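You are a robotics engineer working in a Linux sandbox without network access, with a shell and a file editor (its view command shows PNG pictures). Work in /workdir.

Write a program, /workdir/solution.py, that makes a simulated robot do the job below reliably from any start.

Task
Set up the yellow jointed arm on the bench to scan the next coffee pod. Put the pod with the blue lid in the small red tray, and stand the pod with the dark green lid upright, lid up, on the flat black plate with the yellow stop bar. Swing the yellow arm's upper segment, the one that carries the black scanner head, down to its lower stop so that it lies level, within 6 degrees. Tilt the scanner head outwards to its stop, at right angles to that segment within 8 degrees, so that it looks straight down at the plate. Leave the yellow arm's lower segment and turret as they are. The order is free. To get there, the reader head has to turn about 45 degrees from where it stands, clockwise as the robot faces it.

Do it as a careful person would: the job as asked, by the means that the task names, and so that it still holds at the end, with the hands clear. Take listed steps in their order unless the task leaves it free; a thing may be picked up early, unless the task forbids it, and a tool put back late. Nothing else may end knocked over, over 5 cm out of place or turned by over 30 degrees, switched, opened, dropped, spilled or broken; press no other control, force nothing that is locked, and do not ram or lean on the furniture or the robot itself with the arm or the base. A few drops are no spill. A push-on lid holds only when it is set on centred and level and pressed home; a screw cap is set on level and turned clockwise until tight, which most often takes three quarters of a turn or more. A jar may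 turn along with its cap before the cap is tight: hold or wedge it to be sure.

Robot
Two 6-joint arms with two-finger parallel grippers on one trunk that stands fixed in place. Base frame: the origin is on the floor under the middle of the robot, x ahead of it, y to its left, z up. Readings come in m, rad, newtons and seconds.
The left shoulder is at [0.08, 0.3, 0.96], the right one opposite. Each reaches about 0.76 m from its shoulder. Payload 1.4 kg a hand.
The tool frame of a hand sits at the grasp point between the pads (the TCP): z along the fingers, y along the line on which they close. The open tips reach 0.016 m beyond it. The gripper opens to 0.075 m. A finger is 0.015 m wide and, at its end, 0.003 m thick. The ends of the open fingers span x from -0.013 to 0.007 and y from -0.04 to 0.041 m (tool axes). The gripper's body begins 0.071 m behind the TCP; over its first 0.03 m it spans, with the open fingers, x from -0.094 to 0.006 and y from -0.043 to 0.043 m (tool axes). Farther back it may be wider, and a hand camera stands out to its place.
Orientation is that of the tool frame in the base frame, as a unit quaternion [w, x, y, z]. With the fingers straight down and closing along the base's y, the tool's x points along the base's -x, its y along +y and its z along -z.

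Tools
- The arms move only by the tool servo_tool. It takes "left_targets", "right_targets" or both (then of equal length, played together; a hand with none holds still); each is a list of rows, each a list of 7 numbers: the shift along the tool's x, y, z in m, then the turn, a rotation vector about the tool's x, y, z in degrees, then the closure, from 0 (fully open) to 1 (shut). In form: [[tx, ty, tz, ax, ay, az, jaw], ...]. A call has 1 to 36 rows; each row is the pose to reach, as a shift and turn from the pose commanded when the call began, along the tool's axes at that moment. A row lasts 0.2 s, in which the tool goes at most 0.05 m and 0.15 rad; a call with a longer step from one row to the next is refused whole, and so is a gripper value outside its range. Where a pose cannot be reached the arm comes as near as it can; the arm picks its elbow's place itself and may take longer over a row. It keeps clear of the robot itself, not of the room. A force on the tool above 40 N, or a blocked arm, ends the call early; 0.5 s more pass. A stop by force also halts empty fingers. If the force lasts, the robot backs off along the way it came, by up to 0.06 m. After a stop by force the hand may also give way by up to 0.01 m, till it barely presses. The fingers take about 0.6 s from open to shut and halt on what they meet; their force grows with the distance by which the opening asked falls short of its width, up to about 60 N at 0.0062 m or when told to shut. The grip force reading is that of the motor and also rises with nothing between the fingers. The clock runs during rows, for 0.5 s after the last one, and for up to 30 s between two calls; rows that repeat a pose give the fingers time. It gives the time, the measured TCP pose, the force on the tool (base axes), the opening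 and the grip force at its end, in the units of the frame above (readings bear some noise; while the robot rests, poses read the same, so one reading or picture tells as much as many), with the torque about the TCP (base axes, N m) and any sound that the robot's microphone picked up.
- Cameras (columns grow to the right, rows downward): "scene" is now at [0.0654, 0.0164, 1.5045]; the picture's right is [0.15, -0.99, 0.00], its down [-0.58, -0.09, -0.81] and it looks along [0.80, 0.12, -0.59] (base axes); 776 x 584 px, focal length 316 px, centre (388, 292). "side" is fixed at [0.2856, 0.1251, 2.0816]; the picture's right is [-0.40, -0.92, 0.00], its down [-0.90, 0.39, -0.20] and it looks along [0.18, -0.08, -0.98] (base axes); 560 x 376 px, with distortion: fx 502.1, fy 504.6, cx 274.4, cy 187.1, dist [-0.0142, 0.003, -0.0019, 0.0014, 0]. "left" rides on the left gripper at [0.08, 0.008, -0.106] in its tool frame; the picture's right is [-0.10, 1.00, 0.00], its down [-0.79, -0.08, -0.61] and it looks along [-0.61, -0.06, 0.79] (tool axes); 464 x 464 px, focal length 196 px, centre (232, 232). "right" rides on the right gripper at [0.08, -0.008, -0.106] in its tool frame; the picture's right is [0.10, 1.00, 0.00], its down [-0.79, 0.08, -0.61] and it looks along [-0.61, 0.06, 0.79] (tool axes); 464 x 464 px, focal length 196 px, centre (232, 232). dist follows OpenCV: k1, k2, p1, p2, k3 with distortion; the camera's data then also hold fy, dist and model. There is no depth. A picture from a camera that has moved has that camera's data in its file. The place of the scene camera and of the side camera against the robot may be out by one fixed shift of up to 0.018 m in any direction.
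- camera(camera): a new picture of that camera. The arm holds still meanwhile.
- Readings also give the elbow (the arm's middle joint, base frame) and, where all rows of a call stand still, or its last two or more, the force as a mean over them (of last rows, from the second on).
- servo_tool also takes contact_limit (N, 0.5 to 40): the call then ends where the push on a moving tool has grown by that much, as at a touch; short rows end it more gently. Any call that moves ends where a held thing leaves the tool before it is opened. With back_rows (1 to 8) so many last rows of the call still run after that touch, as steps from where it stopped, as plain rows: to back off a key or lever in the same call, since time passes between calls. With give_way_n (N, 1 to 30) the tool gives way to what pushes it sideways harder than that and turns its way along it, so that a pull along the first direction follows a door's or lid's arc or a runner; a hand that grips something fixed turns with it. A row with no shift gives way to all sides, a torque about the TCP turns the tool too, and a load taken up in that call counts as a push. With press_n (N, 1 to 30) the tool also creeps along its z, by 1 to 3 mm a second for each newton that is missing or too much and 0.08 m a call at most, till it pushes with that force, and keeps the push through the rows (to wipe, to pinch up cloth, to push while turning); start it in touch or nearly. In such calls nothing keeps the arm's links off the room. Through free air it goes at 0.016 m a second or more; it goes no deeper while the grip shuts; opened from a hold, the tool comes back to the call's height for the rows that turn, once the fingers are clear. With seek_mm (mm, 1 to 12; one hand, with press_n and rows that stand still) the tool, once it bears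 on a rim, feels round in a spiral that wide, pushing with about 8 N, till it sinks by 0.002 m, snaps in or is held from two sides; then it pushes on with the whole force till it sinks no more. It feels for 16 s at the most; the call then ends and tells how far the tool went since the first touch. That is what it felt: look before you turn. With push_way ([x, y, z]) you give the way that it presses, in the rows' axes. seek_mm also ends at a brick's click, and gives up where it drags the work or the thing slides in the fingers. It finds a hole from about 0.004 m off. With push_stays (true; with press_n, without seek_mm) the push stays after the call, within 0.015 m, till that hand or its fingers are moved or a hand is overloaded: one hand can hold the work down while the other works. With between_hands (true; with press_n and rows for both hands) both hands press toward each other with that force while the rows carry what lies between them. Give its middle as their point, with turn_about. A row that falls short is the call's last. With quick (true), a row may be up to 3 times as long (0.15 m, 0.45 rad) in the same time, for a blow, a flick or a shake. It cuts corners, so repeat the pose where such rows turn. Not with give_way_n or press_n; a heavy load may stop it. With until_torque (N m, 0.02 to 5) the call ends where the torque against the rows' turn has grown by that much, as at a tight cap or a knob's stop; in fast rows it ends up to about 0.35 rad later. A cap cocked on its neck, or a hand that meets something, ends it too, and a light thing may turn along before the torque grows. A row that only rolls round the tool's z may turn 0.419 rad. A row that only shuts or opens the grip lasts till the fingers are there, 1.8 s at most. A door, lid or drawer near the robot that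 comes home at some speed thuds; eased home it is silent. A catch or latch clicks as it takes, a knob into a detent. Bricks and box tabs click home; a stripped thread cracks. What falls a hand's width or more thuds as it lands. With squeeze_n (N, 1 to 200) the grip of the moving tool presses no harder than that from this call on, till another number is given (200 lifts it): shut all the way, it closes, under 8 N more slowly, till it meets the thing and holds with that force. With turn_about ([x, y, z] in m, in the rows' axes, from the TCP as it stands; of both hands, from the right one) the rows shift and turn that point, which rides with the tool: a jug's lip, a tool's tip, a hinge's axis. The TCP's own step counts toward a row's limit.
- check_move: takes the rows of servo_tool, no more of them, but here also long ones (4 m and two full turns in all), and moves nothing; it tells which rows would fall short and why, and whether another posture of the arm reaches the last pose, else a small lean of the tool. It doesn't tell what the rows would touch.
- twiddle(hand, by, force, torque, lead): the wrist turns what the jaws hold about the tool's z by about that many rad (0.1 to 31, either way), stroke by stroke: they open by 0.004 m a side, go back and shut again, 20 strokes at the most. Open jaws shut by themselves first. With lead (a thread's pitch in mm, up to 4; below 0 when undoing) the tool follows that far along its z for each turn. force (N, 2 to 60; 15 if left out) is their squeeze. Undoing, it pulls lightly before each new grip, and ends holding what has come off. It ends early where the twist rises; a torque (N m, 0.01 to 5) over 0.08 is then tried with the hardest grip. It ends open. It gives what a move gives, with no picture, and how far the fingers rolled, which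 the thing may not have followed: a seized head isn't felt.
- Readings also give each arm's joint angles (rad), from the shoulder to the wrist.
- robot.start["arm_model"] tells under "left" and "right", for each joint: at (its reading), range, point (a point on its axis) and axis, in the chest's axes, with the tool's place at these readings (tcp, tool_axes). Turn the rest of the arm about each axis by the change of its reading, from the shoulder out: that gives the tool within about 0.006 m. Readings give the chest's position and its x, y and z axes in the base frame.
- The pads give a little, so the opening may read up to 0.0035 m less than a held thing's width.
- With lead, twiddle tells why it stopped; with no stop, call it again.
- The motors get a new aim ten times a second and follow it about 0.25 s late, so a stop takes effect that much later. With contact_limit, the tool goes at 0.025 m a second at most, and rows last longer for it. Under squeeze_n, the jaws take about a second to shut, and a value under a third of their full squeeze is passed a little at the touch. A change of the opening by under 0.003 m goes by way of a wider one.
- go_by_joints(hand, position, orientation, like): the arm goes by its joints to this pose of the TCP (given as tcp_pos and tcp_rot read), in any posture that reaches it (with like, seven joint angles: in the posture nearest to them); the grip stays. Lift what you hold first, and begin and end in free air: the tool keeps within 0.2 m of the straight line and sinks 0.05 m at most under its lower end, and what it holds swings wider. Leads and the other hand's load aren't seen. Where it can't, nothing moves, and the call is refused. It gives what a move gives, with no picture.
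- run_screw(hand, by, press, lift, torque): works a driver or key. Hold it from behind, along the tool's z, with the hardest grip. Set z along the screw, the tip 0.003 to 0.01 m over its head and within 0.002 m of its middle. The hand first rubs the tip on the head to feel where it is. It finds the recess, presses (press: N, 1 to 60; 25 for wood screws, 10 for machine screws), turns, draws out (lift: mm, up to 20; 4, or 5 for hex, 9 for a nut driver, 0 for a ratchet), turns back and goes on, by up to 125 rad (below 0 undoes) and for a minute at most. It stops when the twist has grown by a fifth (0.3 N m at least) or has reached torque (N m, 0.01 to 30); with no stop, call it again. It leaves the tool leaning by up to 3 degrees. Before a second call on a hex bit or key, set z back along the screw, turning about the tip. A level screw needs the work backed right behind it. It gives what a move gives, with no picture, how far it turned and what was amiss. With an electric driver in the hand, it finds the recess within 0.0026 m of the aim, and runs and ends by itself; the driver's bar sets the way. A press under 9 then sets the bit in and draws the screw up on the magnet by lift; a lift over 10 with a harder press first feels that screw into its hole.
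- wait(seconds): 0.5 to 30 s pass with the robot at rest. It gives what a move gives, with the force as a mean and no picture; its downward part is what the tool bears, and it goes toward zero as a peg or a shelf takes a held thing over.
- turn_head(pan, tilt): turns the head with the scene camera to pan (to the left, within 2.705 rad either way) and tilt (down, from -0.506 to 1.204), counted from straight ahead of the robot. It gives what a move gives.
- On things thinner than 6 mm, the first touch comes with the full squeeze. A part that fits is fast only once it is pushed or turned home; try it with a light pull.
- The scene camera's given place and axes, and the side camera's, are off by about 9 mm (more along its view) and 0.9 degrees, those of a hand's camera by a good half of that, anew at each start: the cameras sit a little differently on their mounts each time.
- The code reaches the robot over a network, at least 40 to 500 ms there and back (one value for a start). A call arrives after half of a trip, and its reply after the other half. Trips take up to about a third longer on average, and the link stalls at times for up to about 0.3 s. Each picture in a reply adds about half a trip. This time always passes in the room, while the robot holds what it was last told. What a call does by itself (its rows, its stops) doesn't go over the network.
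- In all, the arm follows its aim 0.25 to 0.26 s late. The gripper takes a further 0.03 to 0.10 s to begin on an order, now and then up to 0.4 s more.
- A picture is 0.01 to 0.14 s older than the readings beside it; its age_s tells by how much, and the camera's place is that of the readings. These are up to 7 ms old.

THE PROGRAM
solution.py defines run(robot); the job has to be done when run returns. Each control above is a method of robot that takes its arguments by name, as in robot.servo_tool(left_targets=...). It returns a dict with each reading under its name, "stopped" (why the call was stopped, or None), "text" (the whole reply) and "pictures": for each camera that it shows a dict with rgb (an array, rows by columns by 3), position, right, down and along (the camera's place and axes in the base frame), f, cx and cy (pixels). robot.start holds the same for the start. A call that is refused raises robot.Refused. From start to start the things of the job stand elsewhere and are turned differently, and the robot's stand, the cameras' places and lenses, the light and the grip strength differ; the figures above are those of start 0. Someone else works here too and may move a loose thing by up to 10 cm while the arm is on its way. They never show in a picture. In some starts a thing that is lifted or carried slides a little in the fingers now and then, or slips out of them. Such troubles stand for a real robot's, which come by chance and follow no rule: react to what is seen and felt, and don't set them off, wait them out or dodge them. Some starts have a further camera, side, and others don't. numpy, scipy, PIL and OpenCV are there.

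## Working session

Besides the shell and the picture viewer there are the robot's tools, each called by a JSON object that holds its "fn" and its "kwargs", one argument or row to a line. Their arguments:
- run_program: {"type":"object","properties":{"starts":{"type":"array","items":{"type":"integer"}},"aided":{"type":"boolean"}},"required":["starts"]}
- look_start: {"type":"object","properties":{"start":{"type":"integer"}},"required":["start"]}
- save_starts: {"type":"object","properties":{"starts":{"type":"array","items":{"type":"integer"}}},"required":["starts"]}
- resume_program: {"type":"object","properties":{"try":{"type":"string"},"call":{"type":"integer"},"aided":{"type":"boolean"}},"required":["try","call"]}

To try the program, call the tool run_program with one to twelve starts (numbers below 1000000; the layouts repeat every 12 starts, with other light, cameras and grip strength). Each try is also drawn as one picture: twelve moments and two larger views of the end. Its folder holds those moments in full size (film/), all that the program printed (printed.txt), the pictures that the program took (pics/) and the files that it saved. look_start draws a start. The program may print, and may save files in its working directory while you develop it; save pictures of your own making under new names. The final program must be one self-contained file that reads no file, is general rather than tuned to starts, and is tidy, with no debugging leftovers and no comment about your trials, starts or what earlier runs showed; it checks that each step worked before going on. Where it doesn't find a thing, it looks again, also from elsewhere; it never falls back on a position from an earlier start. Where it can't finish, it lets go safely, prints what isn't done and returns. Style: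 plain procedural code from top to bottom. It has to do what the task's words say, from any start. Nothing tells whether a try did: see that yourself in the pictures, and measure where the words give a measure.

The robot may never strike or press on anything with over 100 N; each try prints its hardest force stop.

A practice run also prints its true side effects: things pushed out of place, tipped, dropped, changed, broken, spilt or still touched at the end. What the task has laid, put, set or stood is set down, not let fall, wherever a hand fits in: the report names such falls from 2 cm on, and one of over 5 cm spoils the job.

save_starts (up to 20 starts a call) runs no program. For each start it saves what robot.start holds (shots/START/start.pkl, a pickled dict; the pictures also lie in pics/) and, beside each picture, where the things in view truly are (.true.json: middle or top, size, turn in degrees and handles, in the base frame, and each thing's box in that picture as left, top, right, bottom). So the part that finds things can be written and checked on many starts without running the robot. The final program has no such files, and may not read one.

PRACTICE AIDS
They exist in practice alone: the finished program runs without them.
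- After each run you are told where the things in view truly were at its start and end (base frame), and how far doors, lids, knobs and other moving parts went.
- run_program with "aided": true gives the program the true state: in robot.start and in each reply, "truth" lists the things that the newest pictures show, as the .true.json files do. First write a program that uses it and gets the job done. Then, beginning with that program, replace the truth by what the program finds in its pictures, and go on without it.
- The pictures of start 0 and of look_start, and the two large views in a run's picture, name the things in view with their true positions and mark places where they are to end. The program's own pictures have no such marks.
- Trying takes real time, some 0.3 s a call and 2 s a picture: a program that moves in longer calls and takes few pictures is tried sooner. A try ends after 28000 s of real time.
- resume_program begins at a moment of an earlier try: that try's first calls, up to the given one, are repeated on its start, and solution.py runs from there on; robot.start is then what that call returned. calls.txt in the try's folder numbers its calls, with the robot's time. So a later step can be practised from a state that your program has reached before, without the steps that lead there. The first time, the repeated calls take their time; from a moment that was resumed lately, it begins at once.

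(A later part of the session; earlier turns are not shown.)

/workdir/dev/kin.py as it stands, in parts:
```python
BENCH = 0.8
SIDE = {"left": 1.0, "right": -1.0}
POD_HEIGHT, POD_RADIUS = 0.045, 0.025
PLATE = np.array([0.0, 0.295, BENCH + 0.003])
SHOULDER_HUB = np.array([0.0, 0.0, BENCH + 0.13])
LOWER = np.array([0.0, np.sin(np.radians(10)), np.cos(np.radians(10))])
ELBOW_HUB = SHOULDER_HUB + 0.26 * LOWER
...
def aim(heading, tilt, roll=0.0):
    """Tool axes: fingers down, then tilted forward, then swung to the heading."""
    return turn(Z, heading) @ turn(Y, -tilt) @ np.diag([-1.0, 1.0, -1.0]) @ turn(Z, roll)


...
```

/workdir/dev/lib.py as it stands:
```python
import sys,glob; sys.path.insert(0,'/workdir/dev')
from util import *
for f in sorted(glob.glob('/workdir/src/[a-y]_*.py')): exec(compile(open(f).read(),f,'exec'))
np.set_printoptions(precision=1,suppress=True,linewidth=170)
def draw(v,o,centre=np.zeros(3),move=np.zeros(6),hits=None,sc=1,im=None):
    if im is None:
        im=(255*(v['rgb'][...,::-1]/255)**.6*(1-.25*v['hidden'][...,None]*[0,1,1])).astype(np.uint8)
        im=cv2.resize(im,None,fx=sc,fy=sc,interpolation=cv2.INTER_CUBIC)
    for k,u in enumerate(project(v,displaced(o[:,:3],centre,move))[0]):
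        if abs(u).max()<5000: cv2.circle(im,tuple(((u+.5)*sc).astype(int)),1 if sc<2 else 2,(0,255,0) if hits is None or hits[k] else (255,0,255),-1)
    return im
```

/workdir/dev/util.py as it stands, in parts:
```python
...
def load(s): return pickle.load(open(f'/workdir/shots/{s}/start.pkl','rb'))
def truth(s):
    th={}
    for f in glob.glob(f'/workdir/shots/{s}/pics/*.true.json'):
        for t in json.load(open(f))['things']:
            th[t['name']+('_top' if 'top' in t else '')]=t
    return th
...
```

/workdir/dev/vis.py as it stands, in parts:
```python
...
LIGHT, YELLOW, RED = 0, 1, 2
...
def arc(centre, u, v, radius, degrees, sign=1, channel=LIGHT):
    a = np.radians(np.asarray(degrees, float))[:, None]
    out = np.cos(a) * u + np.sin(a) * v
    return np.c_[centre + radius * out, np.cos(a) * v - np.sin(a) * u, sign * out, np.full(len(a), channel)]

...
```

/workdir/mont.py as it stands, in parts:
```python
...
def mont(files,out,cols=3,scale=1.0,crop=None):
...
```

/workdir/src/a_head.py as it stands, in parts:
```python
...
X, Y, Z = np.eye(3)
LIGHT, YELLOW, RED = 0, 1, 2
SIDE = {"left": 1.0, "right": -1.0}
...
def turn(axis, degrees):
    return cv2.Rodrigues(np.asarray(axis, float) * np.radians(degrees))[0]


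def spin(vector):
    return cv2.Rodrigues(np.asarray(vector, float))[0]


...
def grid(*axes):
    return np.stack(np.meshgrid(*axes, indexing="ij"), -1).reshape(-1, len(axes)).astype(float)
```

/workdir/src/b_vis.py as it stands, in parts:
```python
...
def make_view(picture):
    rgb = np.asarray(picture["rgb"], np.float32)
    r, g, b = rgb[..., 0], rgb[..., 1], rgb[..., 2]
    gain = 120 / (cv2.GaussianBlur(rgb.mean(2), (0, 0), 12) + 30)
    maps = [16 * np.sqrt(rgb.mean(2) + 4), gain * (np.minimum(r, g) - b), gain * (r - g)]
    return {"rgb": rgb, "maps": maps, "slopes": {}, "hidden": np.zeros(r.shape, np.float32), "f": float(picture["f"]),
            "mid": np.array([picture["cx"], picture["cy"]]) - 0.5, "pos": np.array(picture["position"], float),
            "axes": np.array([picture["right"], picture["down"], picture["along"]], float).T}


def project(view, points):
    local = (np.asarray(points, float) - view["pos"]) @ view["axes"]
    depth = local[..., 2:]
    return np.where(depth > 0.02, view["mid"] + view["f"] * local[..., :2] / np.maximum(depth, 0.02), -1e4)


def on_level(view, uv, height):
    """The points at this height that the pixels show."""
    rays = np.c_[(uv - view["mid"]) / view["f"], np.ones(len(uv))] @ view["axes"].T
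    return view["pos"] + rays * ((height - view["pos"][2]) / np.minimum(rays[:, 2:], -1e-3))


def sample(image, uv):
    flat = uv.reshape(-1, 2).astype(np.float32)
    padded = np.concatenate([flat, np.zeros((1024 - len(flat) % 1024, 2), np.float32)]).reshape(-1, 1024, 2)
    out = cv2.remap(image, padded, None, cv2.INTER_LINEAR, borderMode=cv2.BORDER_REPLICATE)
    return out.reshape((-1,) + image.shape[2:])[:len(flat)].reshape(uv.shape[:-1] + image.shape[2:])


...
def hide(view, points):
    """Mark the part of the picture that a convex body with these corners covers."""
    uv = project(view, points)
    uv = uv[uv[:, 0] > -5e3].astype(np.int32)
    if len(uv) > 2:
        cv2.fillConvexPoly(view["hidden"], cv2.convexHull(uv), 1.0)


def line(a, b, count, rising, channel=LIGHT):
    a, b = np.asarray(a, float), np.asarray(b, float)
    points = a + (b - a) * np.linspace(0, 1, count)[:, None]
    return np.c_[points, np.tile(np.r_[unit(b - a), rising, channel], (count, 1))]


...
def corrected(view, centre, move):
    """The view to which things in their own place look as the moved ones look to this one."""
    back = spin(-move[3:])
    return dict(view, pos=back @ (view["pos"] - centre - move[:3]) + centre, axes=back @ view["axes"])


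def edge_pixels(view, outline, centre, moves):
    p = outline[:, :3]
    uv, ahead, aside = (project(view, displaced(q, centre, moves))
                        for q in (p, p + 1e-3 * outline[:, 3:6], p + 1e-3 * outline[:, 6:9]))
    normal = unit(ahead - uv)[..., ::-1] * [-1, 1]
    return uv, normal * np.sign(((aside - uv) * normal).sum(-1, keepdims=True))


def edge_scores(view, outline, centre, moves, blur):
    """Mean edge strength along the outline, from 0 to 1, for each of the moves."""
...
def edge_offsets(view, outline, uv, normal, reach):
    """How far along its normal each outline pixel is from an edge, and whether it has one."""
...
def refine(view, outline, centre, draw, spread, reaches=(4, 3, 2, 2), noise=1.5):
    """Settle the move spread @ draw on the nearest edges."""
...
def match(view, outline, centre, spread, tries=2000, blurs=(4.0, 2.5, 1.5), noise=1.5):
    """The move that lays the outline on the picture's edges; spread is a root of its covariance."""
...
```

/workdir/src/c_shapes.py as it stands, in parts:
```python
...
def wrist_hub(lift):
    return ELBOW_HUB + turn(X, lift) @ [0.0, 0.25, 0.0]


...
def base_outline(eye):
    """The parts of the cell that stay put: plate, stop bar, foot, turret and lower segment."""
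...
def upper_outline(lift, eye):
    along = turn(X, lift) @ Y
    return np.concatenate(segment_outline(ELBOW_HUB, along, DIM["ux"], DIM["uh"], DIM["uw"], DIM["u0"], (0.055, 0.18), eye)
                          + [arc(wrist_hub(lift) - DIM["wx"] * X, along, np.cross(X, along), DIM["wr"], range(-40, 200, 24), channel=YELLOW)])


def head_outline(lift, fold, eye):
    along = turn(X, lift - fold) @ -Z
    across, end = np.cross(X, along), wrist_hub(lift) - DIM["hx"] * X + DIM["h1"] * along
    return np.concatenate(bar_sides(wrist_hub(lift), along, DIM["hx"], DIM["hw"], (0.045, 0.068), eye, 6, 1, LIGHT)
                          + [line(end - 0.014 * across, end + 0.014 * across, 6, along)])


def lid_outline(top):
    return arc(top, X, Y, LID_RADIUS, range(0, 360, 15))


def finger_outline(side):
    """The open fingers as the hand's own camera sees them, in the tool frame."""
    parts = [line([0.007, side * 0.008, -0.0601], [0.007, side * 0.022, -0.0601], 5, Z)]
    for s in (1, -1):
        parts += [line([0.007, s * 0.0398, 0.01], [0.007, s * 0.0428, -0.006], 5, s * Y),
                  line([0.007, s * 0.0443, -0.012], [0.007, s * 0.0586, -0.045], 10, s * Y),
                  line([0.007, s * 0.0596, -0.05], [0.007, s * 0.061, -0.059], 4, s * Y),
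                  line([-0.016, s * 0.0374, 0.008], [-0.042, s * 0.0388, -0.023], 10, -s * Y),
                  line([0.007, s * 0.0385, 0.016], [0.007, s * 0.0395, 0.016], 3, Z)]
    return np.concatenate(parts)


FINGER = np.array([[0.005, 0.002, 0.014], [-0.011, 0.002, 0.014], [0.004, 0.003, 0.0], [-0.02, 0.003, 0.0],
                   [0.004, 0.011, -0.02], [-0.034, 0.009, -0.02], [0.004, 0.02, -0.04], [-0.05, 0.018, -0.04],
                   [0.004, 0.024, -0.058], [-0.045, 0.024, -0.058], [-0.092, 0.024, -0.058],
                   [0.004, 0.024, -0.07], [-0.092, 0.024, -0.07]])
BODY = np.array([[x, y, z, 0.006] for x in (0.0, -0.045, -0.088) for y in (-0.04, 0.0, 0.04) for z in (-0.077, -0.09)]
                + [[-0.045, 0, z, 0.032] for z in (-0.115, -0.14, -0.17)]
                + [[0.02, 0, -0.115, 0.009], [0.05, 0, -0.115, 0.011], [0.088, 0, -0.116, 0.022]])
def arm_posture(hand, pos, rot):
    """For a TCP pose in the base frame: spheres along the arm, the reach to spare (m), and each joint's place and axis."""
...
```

```bash
cd /workdir; python - <<'E'
s=open('src/c_shapes.py').read()
s=s[:s.index('\n\nDIM = ')]
D={'ux': 0.0166, 'uw': 0.0103, 'uh': 0.0168, 'u0': 0.0374, 'lx': 0.0193, 'lw': 0.0134, 'lh': 0.0221, 'l0': 0.0437, 'px0': -0.0985, 'bx': -0.0912, 'bz': 0.0165, 'wx': 0.0233, 'wr': 0.0126, 'hx': 0.019, 'hw': 0.0204, 'h1': 0.0703, 'tr': 0.0416, 'tz': 0.064}
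for k,v in D.items(): s=s.replace('DIM["%s"]'%k,str(v))
s=s.replace('''def finger_outline''','''def tray_outline(tray, eye):
    centre, axes = tray
    parts = []
    for k in (0, 1):
        for s in (1, -1):
            out, along = s * axes[:, k], 0.8 * TRAY_HALF[1 - k] * axes[:, 1 - k]
            middle = centre + TRAY_HALF[k] * out
            middle[2] = BENCH + 0.002 if (eye - middle) @ out > 0 else TRAY_RIM
            parts += [line(middle - along, middle + along, 12, -out, RED)]
    return np.concatenate(parts)


def finger_outline''')
open('src/c_shapes.py','w').write(s)
E
cat > src/d_move.py <<'E'


# ---- Moving. A hand's readings are off by its joints' offsets, by a shift of the cell and by a drifting rest;
# the hand camera's pictures narrow these down.

ERROR_SPREAD = np.r_[np.radians([1.0, 1.0, 1.0, 2.5, 2.5, 4.0]), [0.012] * 3, [0.003] * 3, np.radians([1.0] * 3)]
DRIFT = np.r_[[0.0] * 9, [0.008] * 3, np.radians([2.0] * 3)]


def read_pose(job, hand):
    w, x, y, z = job["reading"][hand + "_tcp_rot"]
    return np.array(job["reading"][hand + "_tcp_pos"], float), Rot.from_quat([x, y, z, w]).as_matrix()


def error_map(job, hand, pos, rot):
    """Takes the error state to the shift and turn of the hand in the cell, at this reading."""
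    axes = job["cell"][1]
    places, joint_axes = map(np.array, zip(*arm_posture(hand, pos, rot)[2]))
    joints = np.c_[np.cross(joint_axes, pos - places) @ axes, joint_axes @ axes].T
    return np.c_[joints, np.eye(6)[:, :3], np.eye(6)]


def hand_pose(job, hand):
    """Where the hand truly is in the cell, as well as is known."""
    (pos, rot), (origin, axes) = read_pose(job, hand), job["cell"]
    error = error_map(job, hand, pos, rot) @ job["error"][hand]["mean"]
    return axes.T @ (pos - origin) + error[:3], spin(error[3:]) @ axes.T @ rot


def as_read(job, hand, pos, rot):
    """The reading that belongs to a true pose in the cell."""
    origin, axes = job["cell"]
    read = origin + axes @ pos, axes @ rot
    for _ in range(2):
        error = error_map(job, hand, *read) @ job["error"][hand]["mean"]
        read = origin + axes @ (pos - error[:3]), axes @ spin(-error[3:]) @ rot
    return read


def angle_between(a, b):
    return np.degrees(np.arccos(np.clip((np.trace(a.T @ b) - 1) / 2, -1, 1)))


def blend(a, b, share):
    return a[0] + share * (b[0] - a[0]), a[1] @ spin(share * cv2.Rodrigues(a[1].T @ b[1])[0])


def path(poses, step, degrees=6.0):
    """Poses along straight lines, the first left out, no further apart than step and degrees."""
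    out = []
    for a, b in zip(poses, poses[1:]):
        count = int(np.ceil(max(np.linalg.norm(b[0] - a[0]) / step, angle_between(a[1], b[1]) / degrees, 1)))
        out += [blend(a, b, k / count) for k in range(1, count + 1)]
    return out


def play(job, hand, poses, **options):
    """Command poses in the base frame, one a row. True if no stop ended them."""
    for first in range(0, len(poses), 36):
        pos, rot = job["command"][hand]
        part = poses[first:first + 36]
        rows = [[*map(float, rot.T @ (p - pos)), *map(float, Rot.from_matrix(rot.T @ r).as_rotvec(degrees=True)), job["jaw"][hand]]
                for p, r in part]
        job["reading"] = job["robot"].servo_tool(**{hand + "_targets": rows}, **options)
        job["command"][hand] = part[-1]
        note("play", hand, len(rows), job["reading"][hand + "_ft_force"], job["reading"][hand + "_grip_width"], job["reading"]["stopped"])
        if job["reading"]["stopped"]:
            job["command"][hand] = read_pose(job, hand)
            return False
    return True


def move(job, hand, waypoints, step=0.03, **options):
    """Take the hand through poses in the cell along straight lines."""
    poses = path([job["command"][hand]] + [as_read(job, hand, *pose) for pose in waypoints], step)
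    return play(job, hand, poses + poses[-1:], **options)


def settle(job, hand, pose, within=0.002):
    """Lead the command past a pose until the soft joints have brought the hand there."""
    goal = as_read(job, hand, *pose)
    for _ in range(3):
        pos, rot = read_pose(job, hand)
        miss, (led_pos, led_rot) = np.linalg.norm(goal[0] - pos), job["command"][hand]
        if miss < within or miss > 0.025:
            break
        poses = path([(led_pos, led_rot), (led_pos + 0.9 * (goal[0] - pos), blend((pos, rot), goal, 0.7)[1] @ rot.T @ led_rot)], 0.01)
        if not play(job, hand, poses + poses[-1:]):
            return False
    note("settle", 1000 * (read_pose(job, hand)[0] - goal[0]))
    return np.linalg.norm(goal[0] - read_pose(job, hand)[0]) < within + 0.004


def opening(job, hand):
    return float(job["reading"][hand + "_grip_width"])


def set_jaw(job, hand, width, **options):
    job["jaw"][hand] = float(np.clip(1 - width / OPEN, 0, 1))
    return play(job, hand, [job["command"][hand]] * 4, **options)
E
cat > src/e_room.py <<'E'


# ---- Room to move in.

def block(centre, half, axes=np.eye(3), rounded=False):
    """An obstacle: a box, or a cylinder about the third of its axes."""
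    return np.r_[centre, half, np.ravel(axes), rounded]


def obstacles(job, without=()):
    """The bench, the yellow arm, its neighbours and the loose things, in the cell frame."""
    upper, head, across = turn(X, job["lift"]), turn(X, job["lift"] - job["fold"]), turn(Y, 90)
    wrist = wrist_hub(job["lift"])
    parts = {"bench": [block([0.3, 0.2, BENCH - 0.04], [0.412, 1.0, 0.04])],
             "foot": [block([0.03, 0, BENCH + 0.004], [0.1, 0.07, 0.005]),
                      block([0.092, 0, BENCH + 0.019], [0.03, 0.064, 0.019]),
                      block([0.091, -0.04, BENCH + 0.04], [0.016, 0.016, 0.008], rounded=True),
                      block([0, 0, BENCH + 0.035], [0.054, 0.054, 0.035], rounded=True),
                      block([0, 0, BENCH + 0.08], [0.045, 0.045, 0.015], rounded=True)],
             "lower": [block(SHOULDER_HUB - 0.012 * X, [0.032, 0.032, 0.05], across, True),
                       block(SHOULDER_HUB + 0.13 * LOWER, [0.023, 0.13, 0.024], turn(X, 80)),
                       block(ELBOW_HUB - 0.014 * X, [0.032, 0.032, 0.046], across, True)],
             "upper": [block(ELBOW_HUB + upper @ [0, 0.135, 0], [0.019, 0.135, 0.019], upper)],
             "head": [block(wrist + head @ [-0.017, 0, -0.03], [0.039, 0.022, 0.044], head)],
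             "leak tester": [block([0.025, 0.58, BENCH + 0.035], [0.12, 0.085, 0.035]),
                             block([0.0, 0.58, BENCH + 0.1], [0.065, 0.065, 0.047], rounded=True)],
             "case": [block([0.11, -0.37, BENCH + 0.145], [0.2, 0.16, 0.145])]}
    for colour, pod in job["pods"].items():
        parts[colour] = [block(pod["centre"], [POD_RADIUS, POD_RADIUS, POD_HEIGHT / 2], pod["axes"], True)]
    if job["tray"]:
        centre, axes = job["tray"]
        parts["tray"] = [block(centre + s * (TRAY_HALF[k] - 0.003) * axes[:, k] + 0.027 * Z, [*np.where(np.arange(2) == k, 0.003, TRAY_HALF), 0.027], axes)
                         for k in (0, 1) for s in (1, -1)]
    return np.array([b for name, blocks in parts.items() if name not in without for b in blocks])


def gaps(spheres, blocks):
    """The gap between each sphere and the nearest obstacle."""
    local = np.abs((spheres[None, :, :3] - blocks[:, None, :3]) @ blocks[:, 6:15].reshape(-1, 3, 3))
    rounded = blocks[:, 15] > 0
    local[rounded, :, 0] = np.hypot(local[rounded, :, 0], local[rounded, :, 1])
    local[rounded, :, 1] = 0.0
    over = local - blocks[:, None, 3:6]
    return (np.linalg.norm(np.maximum(over, 0), axis=-1) + np.minimum(over.max(-1), 0)).min(0) - spheres[:, 3]


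def hand_spheres(width):
    finger = np.c_[FINGER + [0, width / 2, 0], np.full(len(FINGER), 0.002)]
    return np.r_[finger, finger * [1, -1, 1, 1], BODY]


def room(job, hand, pose, shape, blocks):
    """The least gap (m) round the hand, of this shape, and its arm; below zero too where the arm can't reach."""
    (pos, rot), (origin, axes) = pose, job["cell"]
    arm, spare, _ = arm_posture(hand, *as_read(job, hand, pos, rot))
    if spare < 0.002:
        return spare - 0.05
    arm[:, :3] = (arm[:, :3] - origin) @ axes
    return min(gaps(np.r_[np.c_[pos + shape[:, :3] @ rot.T, shape[:, 3]], arm], blocks).min(), 3 * spare)


def go(job, hand, goal, margin=0.03, load=None, step=0.03):
    """Take the hand to a pose by a way that keeps the margin, as far as both ends allow."""
    start, blocks = hand_pose(job, hand), obstacles(job)
    shape = hand_spheres(opening(job, hand)) if load is None else np.r_[hand_spheres(opening(job, hand)), load]
    ends = [(pose[0], room(job, hand, pose, shape, blocks) - 0.002) for pose in (start, goal)]
    rng, best, least = np.random.default_rng(0), None, np.inf
    for k in range(150):
        scatter = 0.02 + 0.15 * k / 150
        way = [blend(start, goal, share) for share in (rng.uniform(0, 0.4), rng.uniform(0.6, 1))] if k else []
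        way = [(pos + scatter * (0.5 * rng.normal(size=3) + [-0.4, 0, 0.4]), rot) for pos, rot in way] + [goal]
        lack = 0.0
        for pose in path([start] + way, 0.025, 10):
            need = min(margin, *(gap + 0.15 * np.linalg.norm(pose[0] - pos) for pos, gap in ends))
            lack = max(lack, need - room(job, hand, pose, shape, blocks))
            if lack >= least:
                break
        if lack < least:
            best, least = way, lack
        if least <= 0:
            break
    note("go", hand, goal[0] * 1000, "tries", k, "lack", least * 1000, "ends", [round(e[1] * 1000) for e in ends])
    return least < 0.6 * margin and move(job, hand, best, step)


def rest_pose(job, hand):
    origin, axes = job["cell"]
    return axes.T @ ([0.26, 0.33 * SIDE[hand], 0.99] - origin), axes.T @ aim(0, 15)


def park(job, hand):
    pose = rest_pose(job, hand)
    return np.linalg.norm(hand_pose(job, hand)[0] - pose[0]) < 0.04 or go(job, hand, pose)
E
cat > src/f_look.py <<'E'


# ---- Looking.

def picture(job, camera):
    return make_view(job["robot"].camera(camera=camera)["pictures"][camera])


def in_cell(view, cell):
    origin, axes = cell
    return dict(view, pos=axes.T @ (view["pos"] - origin), axes=axes.T @ view["axes"])


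def find_cell(view):
    """The cell's origin and axes in the base frame, from a scene picture, or None."""
    guess = np.array([0.52, -0.2, 0.0])
    near = in_cell(view, (guess, np.eye(3)))
    moves = grid(np.arange(-0.18, 0.2, 0.015), np.arange(-0.25, 0.26, 0.015), [0], [0], [0], np.radians(np.arange(-24, 25, 6)))
    scores = edge_scores(near, base_outline(near["pos"])[::2], PLATE / 2, moves, 4.0)
    fits = []
    for move in moves[np.argsort(-scores)[:40:4]]:
        axes = spin(move[3:])
        cell = guess + move[:3] + PLATE / 2 - axes @ PLATE / 2, axes
        seen = in_cell(view, cell)
        fits.append((match(seen, base_outline(seen["pos"]), PLATE / 2, np.diag([0.012, 0.012, 0.012, 0.01, 0.01, 0.04]), 300, (2.5, 1.5)), cell))
    fit, (origin, axes) = max(fits, key=lambda pair: pair[0]["merit"])
    note("cell", fit["hits"].sum(), fit["seen"].sum())
    if fit["hits"].mean() < 0.6:
        return None
    yaw = spin(fit["move"][3:] * Z)
    return origin + axes @ (fit["move"][:3] + PLATE / 2 - yaw @ PLATE / 2) * [1, 1, 0], axes @ yaw


def hide_hands(job, view):
    """Mask what the robot's own arms cover in a scene view."""
    origin, axes = job["cell"]
    corners = grid([-1, 1], [-1, 1], [-1, 1])
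    for hand in SIDE:
        pos, rot = hand_pose(job, hand)
        hide(view, pos + hand_spheres(opening(job, hand))[:, :3] @ rot.T)
        for sphere in arm_posture(hand, *read_pose(job, hand))[0]:
            hide(view, (sphere[:3] - origin) @ axes + 0.7 * sphere[3] * corners)


def scene_view(job):
    """A new scene picture, tied to the cell; None if the cell isn't made out in it."""
    view = in_cell(picture(job, "scene"), job["cell"])
    hide_hands(job, view)
    fit = match(view, base_outline(view["pos"]), view["pos"], np.diag([0.012] * 3 + [0.015] * 3), 1500, noise=1.0)
    note("scene", fit["hits"].sum(), fit["seen"].sum(), fit["move"][:3] * 1000)
    return corrected(view, view["pos"], fit["move"]) if fit["hits"].sum() > max(50, 0.6 * fit["seen"].sum()) else None


def best_angle(view, outline_at, angles):
    """The angle at which an outline lies best on the picture's edges, and the share of it that does."""
    still = np.zeros((1, 6))
    scores = np.array([edge_scores(view, outline_at(a), Z, still, 0.8)[0] for a in angles])
    weight = np.maximum(scores - 0.85 * scores.max(), 0) * (np.abs(angles - angles[np.argmax(scores)]) < 8)
    return float(angles @ weight / max(weight.sum(), 1e-9)), scores.max()


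def measure_arm(job, view):
    """Read the upper segment's lift and the head's fold, in degrees, off a view. True if both show."""
    lift, sure = best_angle(view, lambda a: upper_outline(a, view["pos"]), np.arange(-6, 66, 0.5))
    fold, sure_too = best_angle(view, lambda a: head_outline(lift, a, view["pos"]), np.arange(-10, 56, 1.0))
    note("arm", round(lift, 1), round(sure, 2), round(fold, 1), round(sure_too, 2))
    if sure > 0.35:
        job["lift"] = lift
    if sure > 0.35 and sure_too > 0.2:
        job["fold"] = fold
    return sure > 0.35 and sure_too > 0.2


def find_tray(view):
    """The red tray's middle on the bench and its axes, or None."""
    r, g, b = np.moveaxis(cv2.GaussianBlur(view["rgb"], (0, 0), 1), 2, 0)
    red = (r > 1.7 * g + 8) & (g < 1.35 * b + 8) & (view["hidden"] < 0.5)
    points = on_level(view, np.argwhere(red)[:, ::-1], BENCH + 0.03)
    points = points[np.linalg.norm(points - PLATE, axis=1) < 0.4]
    if len(points) < 200:
        return None
    centre = np.median(points, 0) * [1, 1, 0] + BENCH * Z
    fits = []
    for yaw in range(-90, 90, 30):
        tray = centre, turn(Z, yaw)
        fits.append((match(view, tray_outline(tray, view["pos"]), centre, np.diag([0.02, 0.02, 0, 0, 0, 0.25])[:, [0, 1, 5]], 240), tray))
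    fit, tray = max(fits, key=lambda pair: pair[0]["merit"])
    tray = centre + fit["move"][:3], spin(fit["move"][3:]) @ tray[1]
    fit = refine(view, tray_outline(tray, view["pos"]), tray[0], np.zeros(3), np.diag([0.01, 0.01, 0, 0, 0, 0.1])[:, [0, 1, 5]])
    note("tray", fit["hits"].sum(), fit["seen"].sum())
    return (tray[0] + fit["move"][:3], spin(fit["move"][3:]) @ tray[1]) if fit["hits"].sum() > 24 else None


def in_tray(job, point, inset=0.0):
    centre, axes = job["tray"]
    return bool((np.abs((point - centre) @ axes)[:2] < TRAY_HALF - inset).all())


def on_plate(point, inset=0.0):
    return bool((np.abs(point - PLATE)[:2] < PLATE_HALF - inset).all())


def floor_under(job, point):
    return TRAY_FLOOR if job["tray"] and in_tray(job, point) else PLATE[2] if on_plate(point, -0.01) else BENCH


def lid_tint(view, top, axes):
    """How far a lid's colour leans from its white rim's to blue, and to green."""
    disc = grid(np.linspace(-0.9, 0.9, 13), np.linspace(-0.9, 0.9, 13))
    disc = disc[np.linalg.norm(disc, axis=1) < 0.9] * LID_RADIUS @ axes[:, :2].T
    r, g, b = np.log(sample(view["rgb"], project(view, top + disc)).mean(0) + 5)
    rim = sample(view["rgb"], project(view, arc(top, axes[:, 0], axes[:, 1], 0.0236, range(0, 360, 15))[:, :3])).mean(0)
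    white = np.log(rim + 5)
    return b - g - (white[2] - white[1]), g - r - (white[1] - white[0])


def find_standing_pods(job, view, around, reach):
    """Pods that stand lid up within reach of a place, the clearest first."""
    step = 0.9 * np.linalg.norm(around - view["pos"]) / view["f"]
    moves = grid(np.arange(-reach[0], reach[0], step), np.arange(-reach[1], reach[1], step), [0], [0], [0], [0])
    level = np.array([around[0], around[1], BENCH + POD_HEIGHT + 0.002])
    scores, pods = edge_scores(view, lid_outline(level), level, moves, 0.8), []
    for _ in range(6):
        k = np.argmax(scores)
        score, top = scores[k], level + moves[k, :3]
        scores[np.linalg.norm(moves - moves[k], axis=1) < 0.04] = 0
        top = on_level(view, project(view, top[None]), floor_under(job, top) + POD_HEIGHT)[0]
        fit = refine(view, lid_outline(top), top, np.zeros(3), np.diag([0.008, 0.008, 0.0015, 0, 0, 0])[:, :3], (2, 2, 1.5), 1.0)
        top = top + fit["move"][:3]
        pods.append({"centre": top - POD_HEIGHT / 2 * Z, "axes": np.eye(3), "score": score, "hits": fit["hits"].mean(), "tint": lid_tint(view, top, np.eye(3))})
    return pods
E
cat > src/y_debug.py <<'E'


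def note(*a):
    print(*[np.round(np.asarray(x, float), 1).tolist() if isinstance(x, (np.ndarray, list, tuple)) else round(float(x), 4) if isinstance(x, (float, np.floating)) else x for x in a])
E
cat > dev/s1.py <<'E'
exec(open('/workdir/dev/lib.py').read())
import time
def note(*a): pass
for s in range(20):
    d=load(s);t=truth(s);T=np.array(t['yellow arm turret']['pivot'])*[1,1,0];v=make_view(d['pictures']['scene']);t0=time.time()
    cell=find_cell(v);t1=time.time()
    if cell is None: print(s,'no cell');continue
    class R: camera=staticmethod(lambda camera:d)
    job=dict(robot=R,reading=d,cell=cell,error={h:{'mean':np.zeros(15)} for h in SIDE},tray=None,lift=0,fold=0)
    v=scene_view(job);t2=time.time();ok=measure_arm(job,v);job['tray']=find_tray(v);t3=time.time()
    P=find_standing_pods(job,v,np.array([0.08,0.25,0.845]),(0.2,0.38));t4=time.time()
    tr=job['tray'];print(s,(cell[0]-T)*1000,'%.1f'%np.degrees(np.arctan2(cell[1][1,0],cell[1][0,0])),ok,'%.1f %.1f'%(job['lift'],job['fold']),'tray',tr and ((tr[0]+T-t['reject tray']['centre'])[:2]*1000,round((np.degrees(np.arctan2(tr[1][1,0],tr[1][0,0]))-t['reject tray']['yaw'])%180-90)),np.diff([t0,t1,t2,t3,t4]))
    o=''
    for p in P[:4]:
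        n=min(('coffee pod','rejected decaf pod'),key=lambda n:np.linalg.norm(p['centre']+T-t[n]['centre']));e=(p['centre']+T-t[n]['centre'])*1000
        o+=' | %s %.2f %.2f (%.2f %.2f)'%((n[:3]+str(e[:2]) if np.linalg.norm(e)<20 else '--'),p['score'],p['hits'],*p['tint'])
    print('    ',o)
E
python dev/s1.py
```

```text
0 [-7.6  2.7  0. ] 0.3 True 30.0 43.9 tray (array([-0.5,  0.8]), 0) [0.7 0.3 0.4 0.6]
      | cof[1.1 0.5] 0.53 1.00 (-0.02 0.01) | -- 0.51 0.88 (-0.05 -0.01) | rej[-0.2  0.1] 0.49 1.00 (0.14 0.03) | -- 0.47 0.71 (0.21 -0.07)
1 [-11.4  -9.7   0. ] 0.3 True 30.2 44.3 tray (array([-0.4,  2.8]), 0) [0.6 0.3 0.4 0.5]
      | rej[ 0.8 -0.4] 0.75 1.00 (0.24 0.09) | cof[ 1.3 -0.1] 0.60 1.00 (0.00 0.02) | -- 0.54 0.75 (-0.04 -0.01) | -- 0.46 0.75 (0.13 0.01)
2 [10.3 14.   0. ] 0.6 True 30.0 44.0 tray None [0.7 0.2 0.3 0.5]
      | cof[0.4 0.2] 0.87 1.00 (-0.04 0.14) | rej[-0.4  0.1] 0.57 1.00 (0.21 0.04) | -- 0.48 0.67 (0.17 -0.06) | -- 0.47 0.71 (-0.02 -0.01)
3 [-7.7 -5.6  0. ] 0.6 True 30.5 44.2 tray (array([0.9, 2.1]), 0) [0.7 0.3 0.3 0.6]
      | cof[ 0.7 -0.7] 0.77 1.00 (-0.01 0.03) | -- 0.51 0.75 (-0.06 -0.03) | rej[ 0.1 -0.4] 0.48 1.00 (0.14 0.02) | -- 0.45 0.62 (-0.10 0.22)
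4 [-10.   -7.6   0. ] -0.7 True 30.5 44.6 tray (array([0.3, 7.6]), 2) [0.5 0.3 0.3 0.5]
      | cof[0.5 0.1] 0.82 1.00 (-0.02 0.06) | -- 0.55 0.75 (-0.05 -0.03) | -- 0.44 0.75 (-0.08 0.19) | -- 0.41 0.54 (-0.12 -0.47)
5 [-4.5  2.1  0. ] -1.3 True 30.5 44.9 tray (array([1.1, 1.5]), 0) [0.6 0.3 0.3 0.4]
      | cof[-0.2  0.4] 0.86 1.00 (-0.03 0.20) | -- 0.45 0.79 (-0.07 0.12) | -- 0.43 0.67 (-0.01 -0.00) | -- 0.41 0.54 (-0.20 -0.57)
6 [-15.6  -1.1   0. ] -0.1 True 30.4 45.0 tray None [0.5 0.2 0.2 0.6]
      | cof[ 0.4 -0.3] 0.83 1.00 (-0.02 0.08) | -- 0.51 0.83 (-0.03 -0.02) | rej[ 0.  -0.7] 0.48 1.00 (0.16 0.02) | -- 0.46 0.75 (-0.13 0.21)
7 [11.6  8.3  0. ] 0.4 True 30.5 43.4 tray (array([0.2, 1.3]), 0) [0.6 0.3 0.3 0.5]
      | cof[0.3 0.3] 0.86 1.00 (-0.03 0.14) | rej[-0.1  0.7] 0.60 1.00 (0.16 0.03) | -- 0.46 0.67 (0.24 -0.07) | -- 0.43 0.67 (-0.03 -0.01)
8 [  1.4 -16.9   0. ] -0.2 True 29.9 42.4 tray (array([2.2, 1.4]), 1) [0.5 0.2 0.3 0.4]
      | cof[0.3 0.2] 0.80 1.00 (-0.02 0.05) | rej[-0.5  0.2] 0.60 1.00 (0.18 0.03) | -- 0.53 0.79 (-0.03 -0.02) | -- 0.50 0.75 (0.19 -0.04)
9 [-15.2   1.3   0. ] 0.5 True 30.1 43.8 tray None [0.6 0.3 0.3 0.5]
      | cof[0.4 0. ] 0.81 1.00 (-0.01 0.07) | -- 0.54 0.67 (-0.02 -0.01) | rej[-0.2  0.1] 0.51 1.00 (0.20 0.05) | -- 0.50 0.79 (0.09 0.00)
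10 [ -0.4 -13.9   0. ] 0.5 True 30.0 44.1 tray (array([0.7, 3.9]), 1) [0.7 0.3 0.4 0.7]
      | cof[ 0.3 -0.1] 0.85 1.00 (-0.03 0.14) | rej[-0.2 -0.2] 0.72 1.00 (0.22 0.06) | -- 0.44 0.83 (-0.04 -0.02) | -- 0.44 0.88 (-0.19 0.34)
11 [-29.    1.1   0. ] 0.3 True 31.2 45.8 tray None [0.7 0.3 0.4 0.5]
      | cof[ 0.2 -0. ] 0.84 1.00 (-0.02 0.15) | -- 0.52 0.71 (-0.04 -0.02) | -- 0.48 0.67 (0.14 -0.05) | rej[ 0.2 -0.1] 0.43 1.00 (0.17 0.06)
12 [-8.4 -2.4  0. ] 0.5 True 30.1 44.3 tray (array([0.8, 1. ]), 0) [0.7 0.3 0.3 0.8]
      | cof[0.8 0.6] 0.70 1.00 (-0.01 0.01) | rej[-0.1 -0.1] 0.61 1.00 (0.17 0.03) | -- 0.53 0.58 (-0.05 -0.02) | -- 0.45 0.54 (0.19 -0.06)
13 [6.3 2.4 0. ] -0.8 True 30.0 45.0 tray None [0.7 0.3 0.3 0.6]
      | rej[ 0.3 -0.3] 0.81 1.00 (0.25 0.07) | cof[ 1.4 -0.1] 0.66 0.96 (-0.00 0.01) | -- 0.55 0.71 (-0.04 -0.02) | -- 0.46 0.62 (0.13 -0.00)
14 [11.7  6.3  0. ] -0.3 True 30.1 44.5 tray None [0.6 0.3 0.4 0.6]
      | cof[-0.1  0.1] 0.88 1.00 (-0.03 0.20) | rej[-0.2 -0.2] 0.72 1.00 (0.25 0.06) | -- 0.47 0.79 (0.21 0.01) | -- 0.43 0.62 (-0.22 -0.79)
15 [  6.8 -14.9   0. ] -0.4 True 30.0 43.2 tray (array([-0.3,  0.2]), 1) [0.6 0.3 0.3 0.4]
      | cof[ 0.6 -0.1] 0.80 1.00 (0.01 0.07) | rej[ 0.1 -0.1] 0.52 1.00 (0.19 0.06) | -- 0.46 0.75 (0.25 -0.03) | -- 0.42 0.62 (-0.20 -0.93)
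16 [24.  -2.1  0. ] 0.0 True 30.0 44.4 tray (array([1.9, 3.1]), -2) [0.6 0.2 0.2 0.5]
      | cof[ 0.7 -0.1] 0.83 1.00 (0.01 0.08) | -- 0.53 0.71 (-0.02 -0.01) | rej[-0.3 -0.2] 0.51 1.00 (0.16 0.03) | -- 0.47 0.46 (-0.09 -0.54)
17 [ 5.4 21.5  0. ] -1.1 True 30.0 44.3 tray (array([1.5, 1.6]), 0) [0.6 0.3 0.3 0.6]
      | cof[0.4 0.2] 0.87 1.00 (-0.01 0.15) | rej[-0.2 -0.1] 0.62 1.00 (0.18 0.04) | -- 0.50 0.62 (-0.02 -0.01) | -- 0.47 0.67 (0.29 -0.09)
18 [-18.9  -1.5   0. ] -0.2 True 30.5 45.4 tray None [0.5 0.2 0.2 0.5]
      | cof[ 0.2 -0.2] 0.84 1.00 (-0.00 0.10) | rej[ 0.1 -0.5] 0.68 1.00 (0.19 0.05) | -- 0.52 0.71 (-0.04 -0.03) | -- 0.43 0.67 (-0.16 0.20)
19 [-6.1  1.3  0. ] -0.0 True 30.6 42.5 tray (array([-0.5,  1.9]), 1) [0.5 0.2 0.2 0.3]
      | cof[0.2 0.6] 0.85 1.00 (-0.02 0.13) | -- 0.47 0.71 (0.20 -0.02) | -- 0.45 0.67 (-0.03 -0.00) | -- 0.42 0.67 (-0.20 -0.76)
```

```bash
cd /workdir; python - <<'E'
s=open('src/a_head.py').read()
s=s.replace('LIGHT, YELLOW, RED = 0, 1, 2','LIGHT, YELLOW, RED, RIM = range(4)');open('src/a_head.py','w').write(s)
s=open('src/b_vis.py').read()
s=s.replace('gain * (r - g)]','gain * (r - g), 16 * np.sqrt(r + 4)]');open('src/b_vis.py','w').write(s)
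s=open('src/c_shapes.py').read()
s=s.replace('LID_RADIUS, range(0, 360, 15))','LID_RADIUS, range(0, 360, 15), channel=RIM)');open('src/c_shapes.py','w').write(s)
E
cat > dev/s2.py <<'E'
exec(open('/workdir/dev/lib.py').read())
ims=[]
for s in (2,6,9,11,13,14,18,4):
    d=load(s);t=truth(s);T=np.array(t['yellow arm turret']['pivot'])*[1,1,0];v=make_view(d['pictures']['scene'])
    cell=find_cell(v)
    class R: camera=staticmethod(lambda camera:d)
    job=dict(robot=R,reading=d,cell=cell,error={h:{'mean':np.zeros(15)} for h in SIDE},tray=None,lift=0,fold=0)
    v=scene_view(job);find_tray(v)
    tr=(np.array(t['reject tray']['centre'])-T)*[1,1,0]+BENCH*Z,turn(Z,t['reject tray']['yaw']+90)
    o=tray_outline(tr,v['pos']);im=draw(v,o,sc=3);u=(project(v,tr[0])*3).astype(int);ims.append(im[u[1]-190:u[1]+150,u[0]-170:u[0]+170])
mont(ims,'v/a.png',4)
E
python dev/s2.py | grep tray
```

```text
tray 24 48
tray 23 36
tray 12 33
tray 24 29
tray 24 29
tray 24 48
tray 22 36
tray 28 42
```

View /workdir/v/a.png

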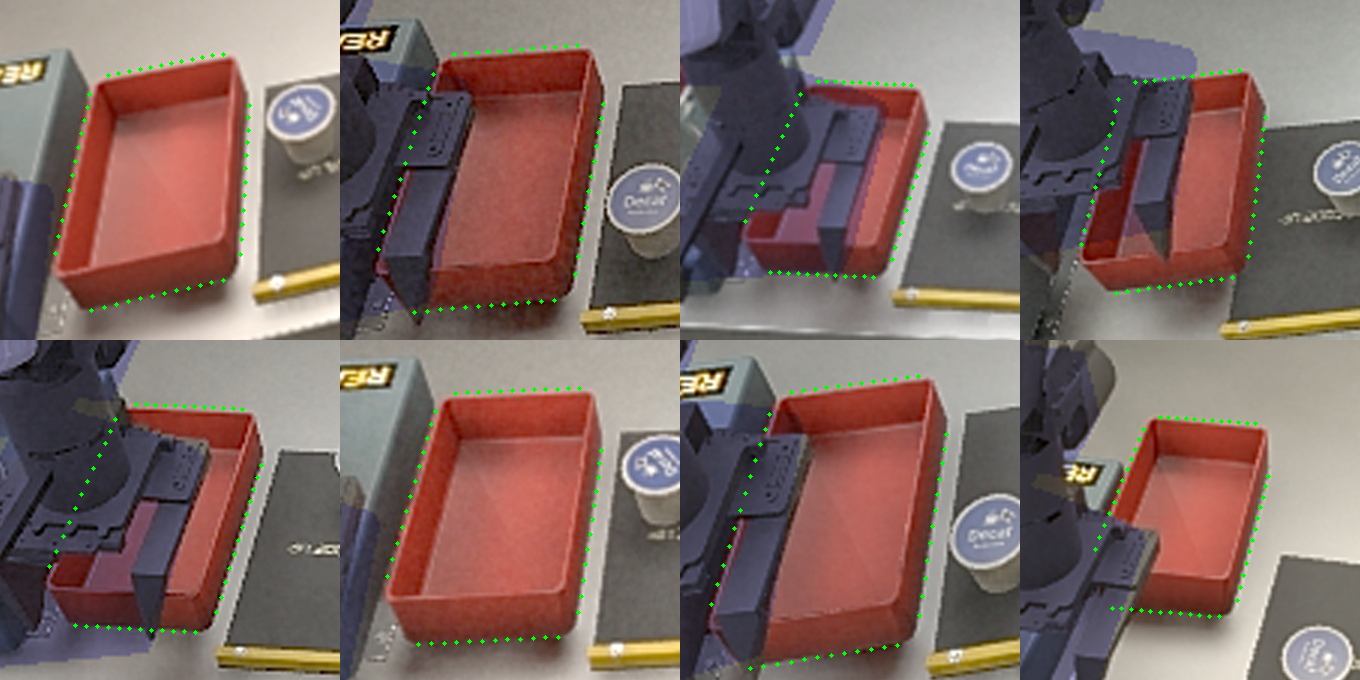

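```bash
cd /workdir; cat > dev/s2.py <<'E'
exec(open('/workdir/dev/lib.py').read())
def note(*a): pass
O=[]
for s in range(20):
    d=load(s);t=truth(s);T=np.array(t['yellow arm turret']['pivot'])*[1,1,0];v=make_view(d['pictures']['scene'])
    class R: camera=staticmethod(lambda camera:d)
    job=dict(robot=R,reading=d,cell=(T,np.eye(3)),error={h:{'mean':np.zeros(15)} for h in SIDE},tray=None,lift=0,fold=0)
    v=scene_view(job)
    tr=(np.array(t['reject tray']['centre'])-T)*[1,1,0]+BENCH*Z,turn(Z,(t['reject tray']['yaw'])%180-90)
    o=tray_outline(tr,v['pos']);uv,n=edge_pixels(v,o,Z,np.zeros(6));off,f=edge_offsets(v,o,uv[0],n[0],3)
    k=((project(v,o[:,:3]+1e-3*o[:,6:9])-uv[0])*n[0]).sum(1)
    O.append(np.where(f,off/k,np.nan).reshape(4,12))
print(np.nanmedian(O,(0,2)),o[::12,:3]-tr[0])
E
python dev/s2.py
```

```text
[ 2.2  1.9 -0.2  2.7] [[ 0.1 -0.   0.1]
 [-0.1 -0.   0. ]
 [-0.1  0.1  0.1]
 [-0.1 -0.1  0. ]]
```

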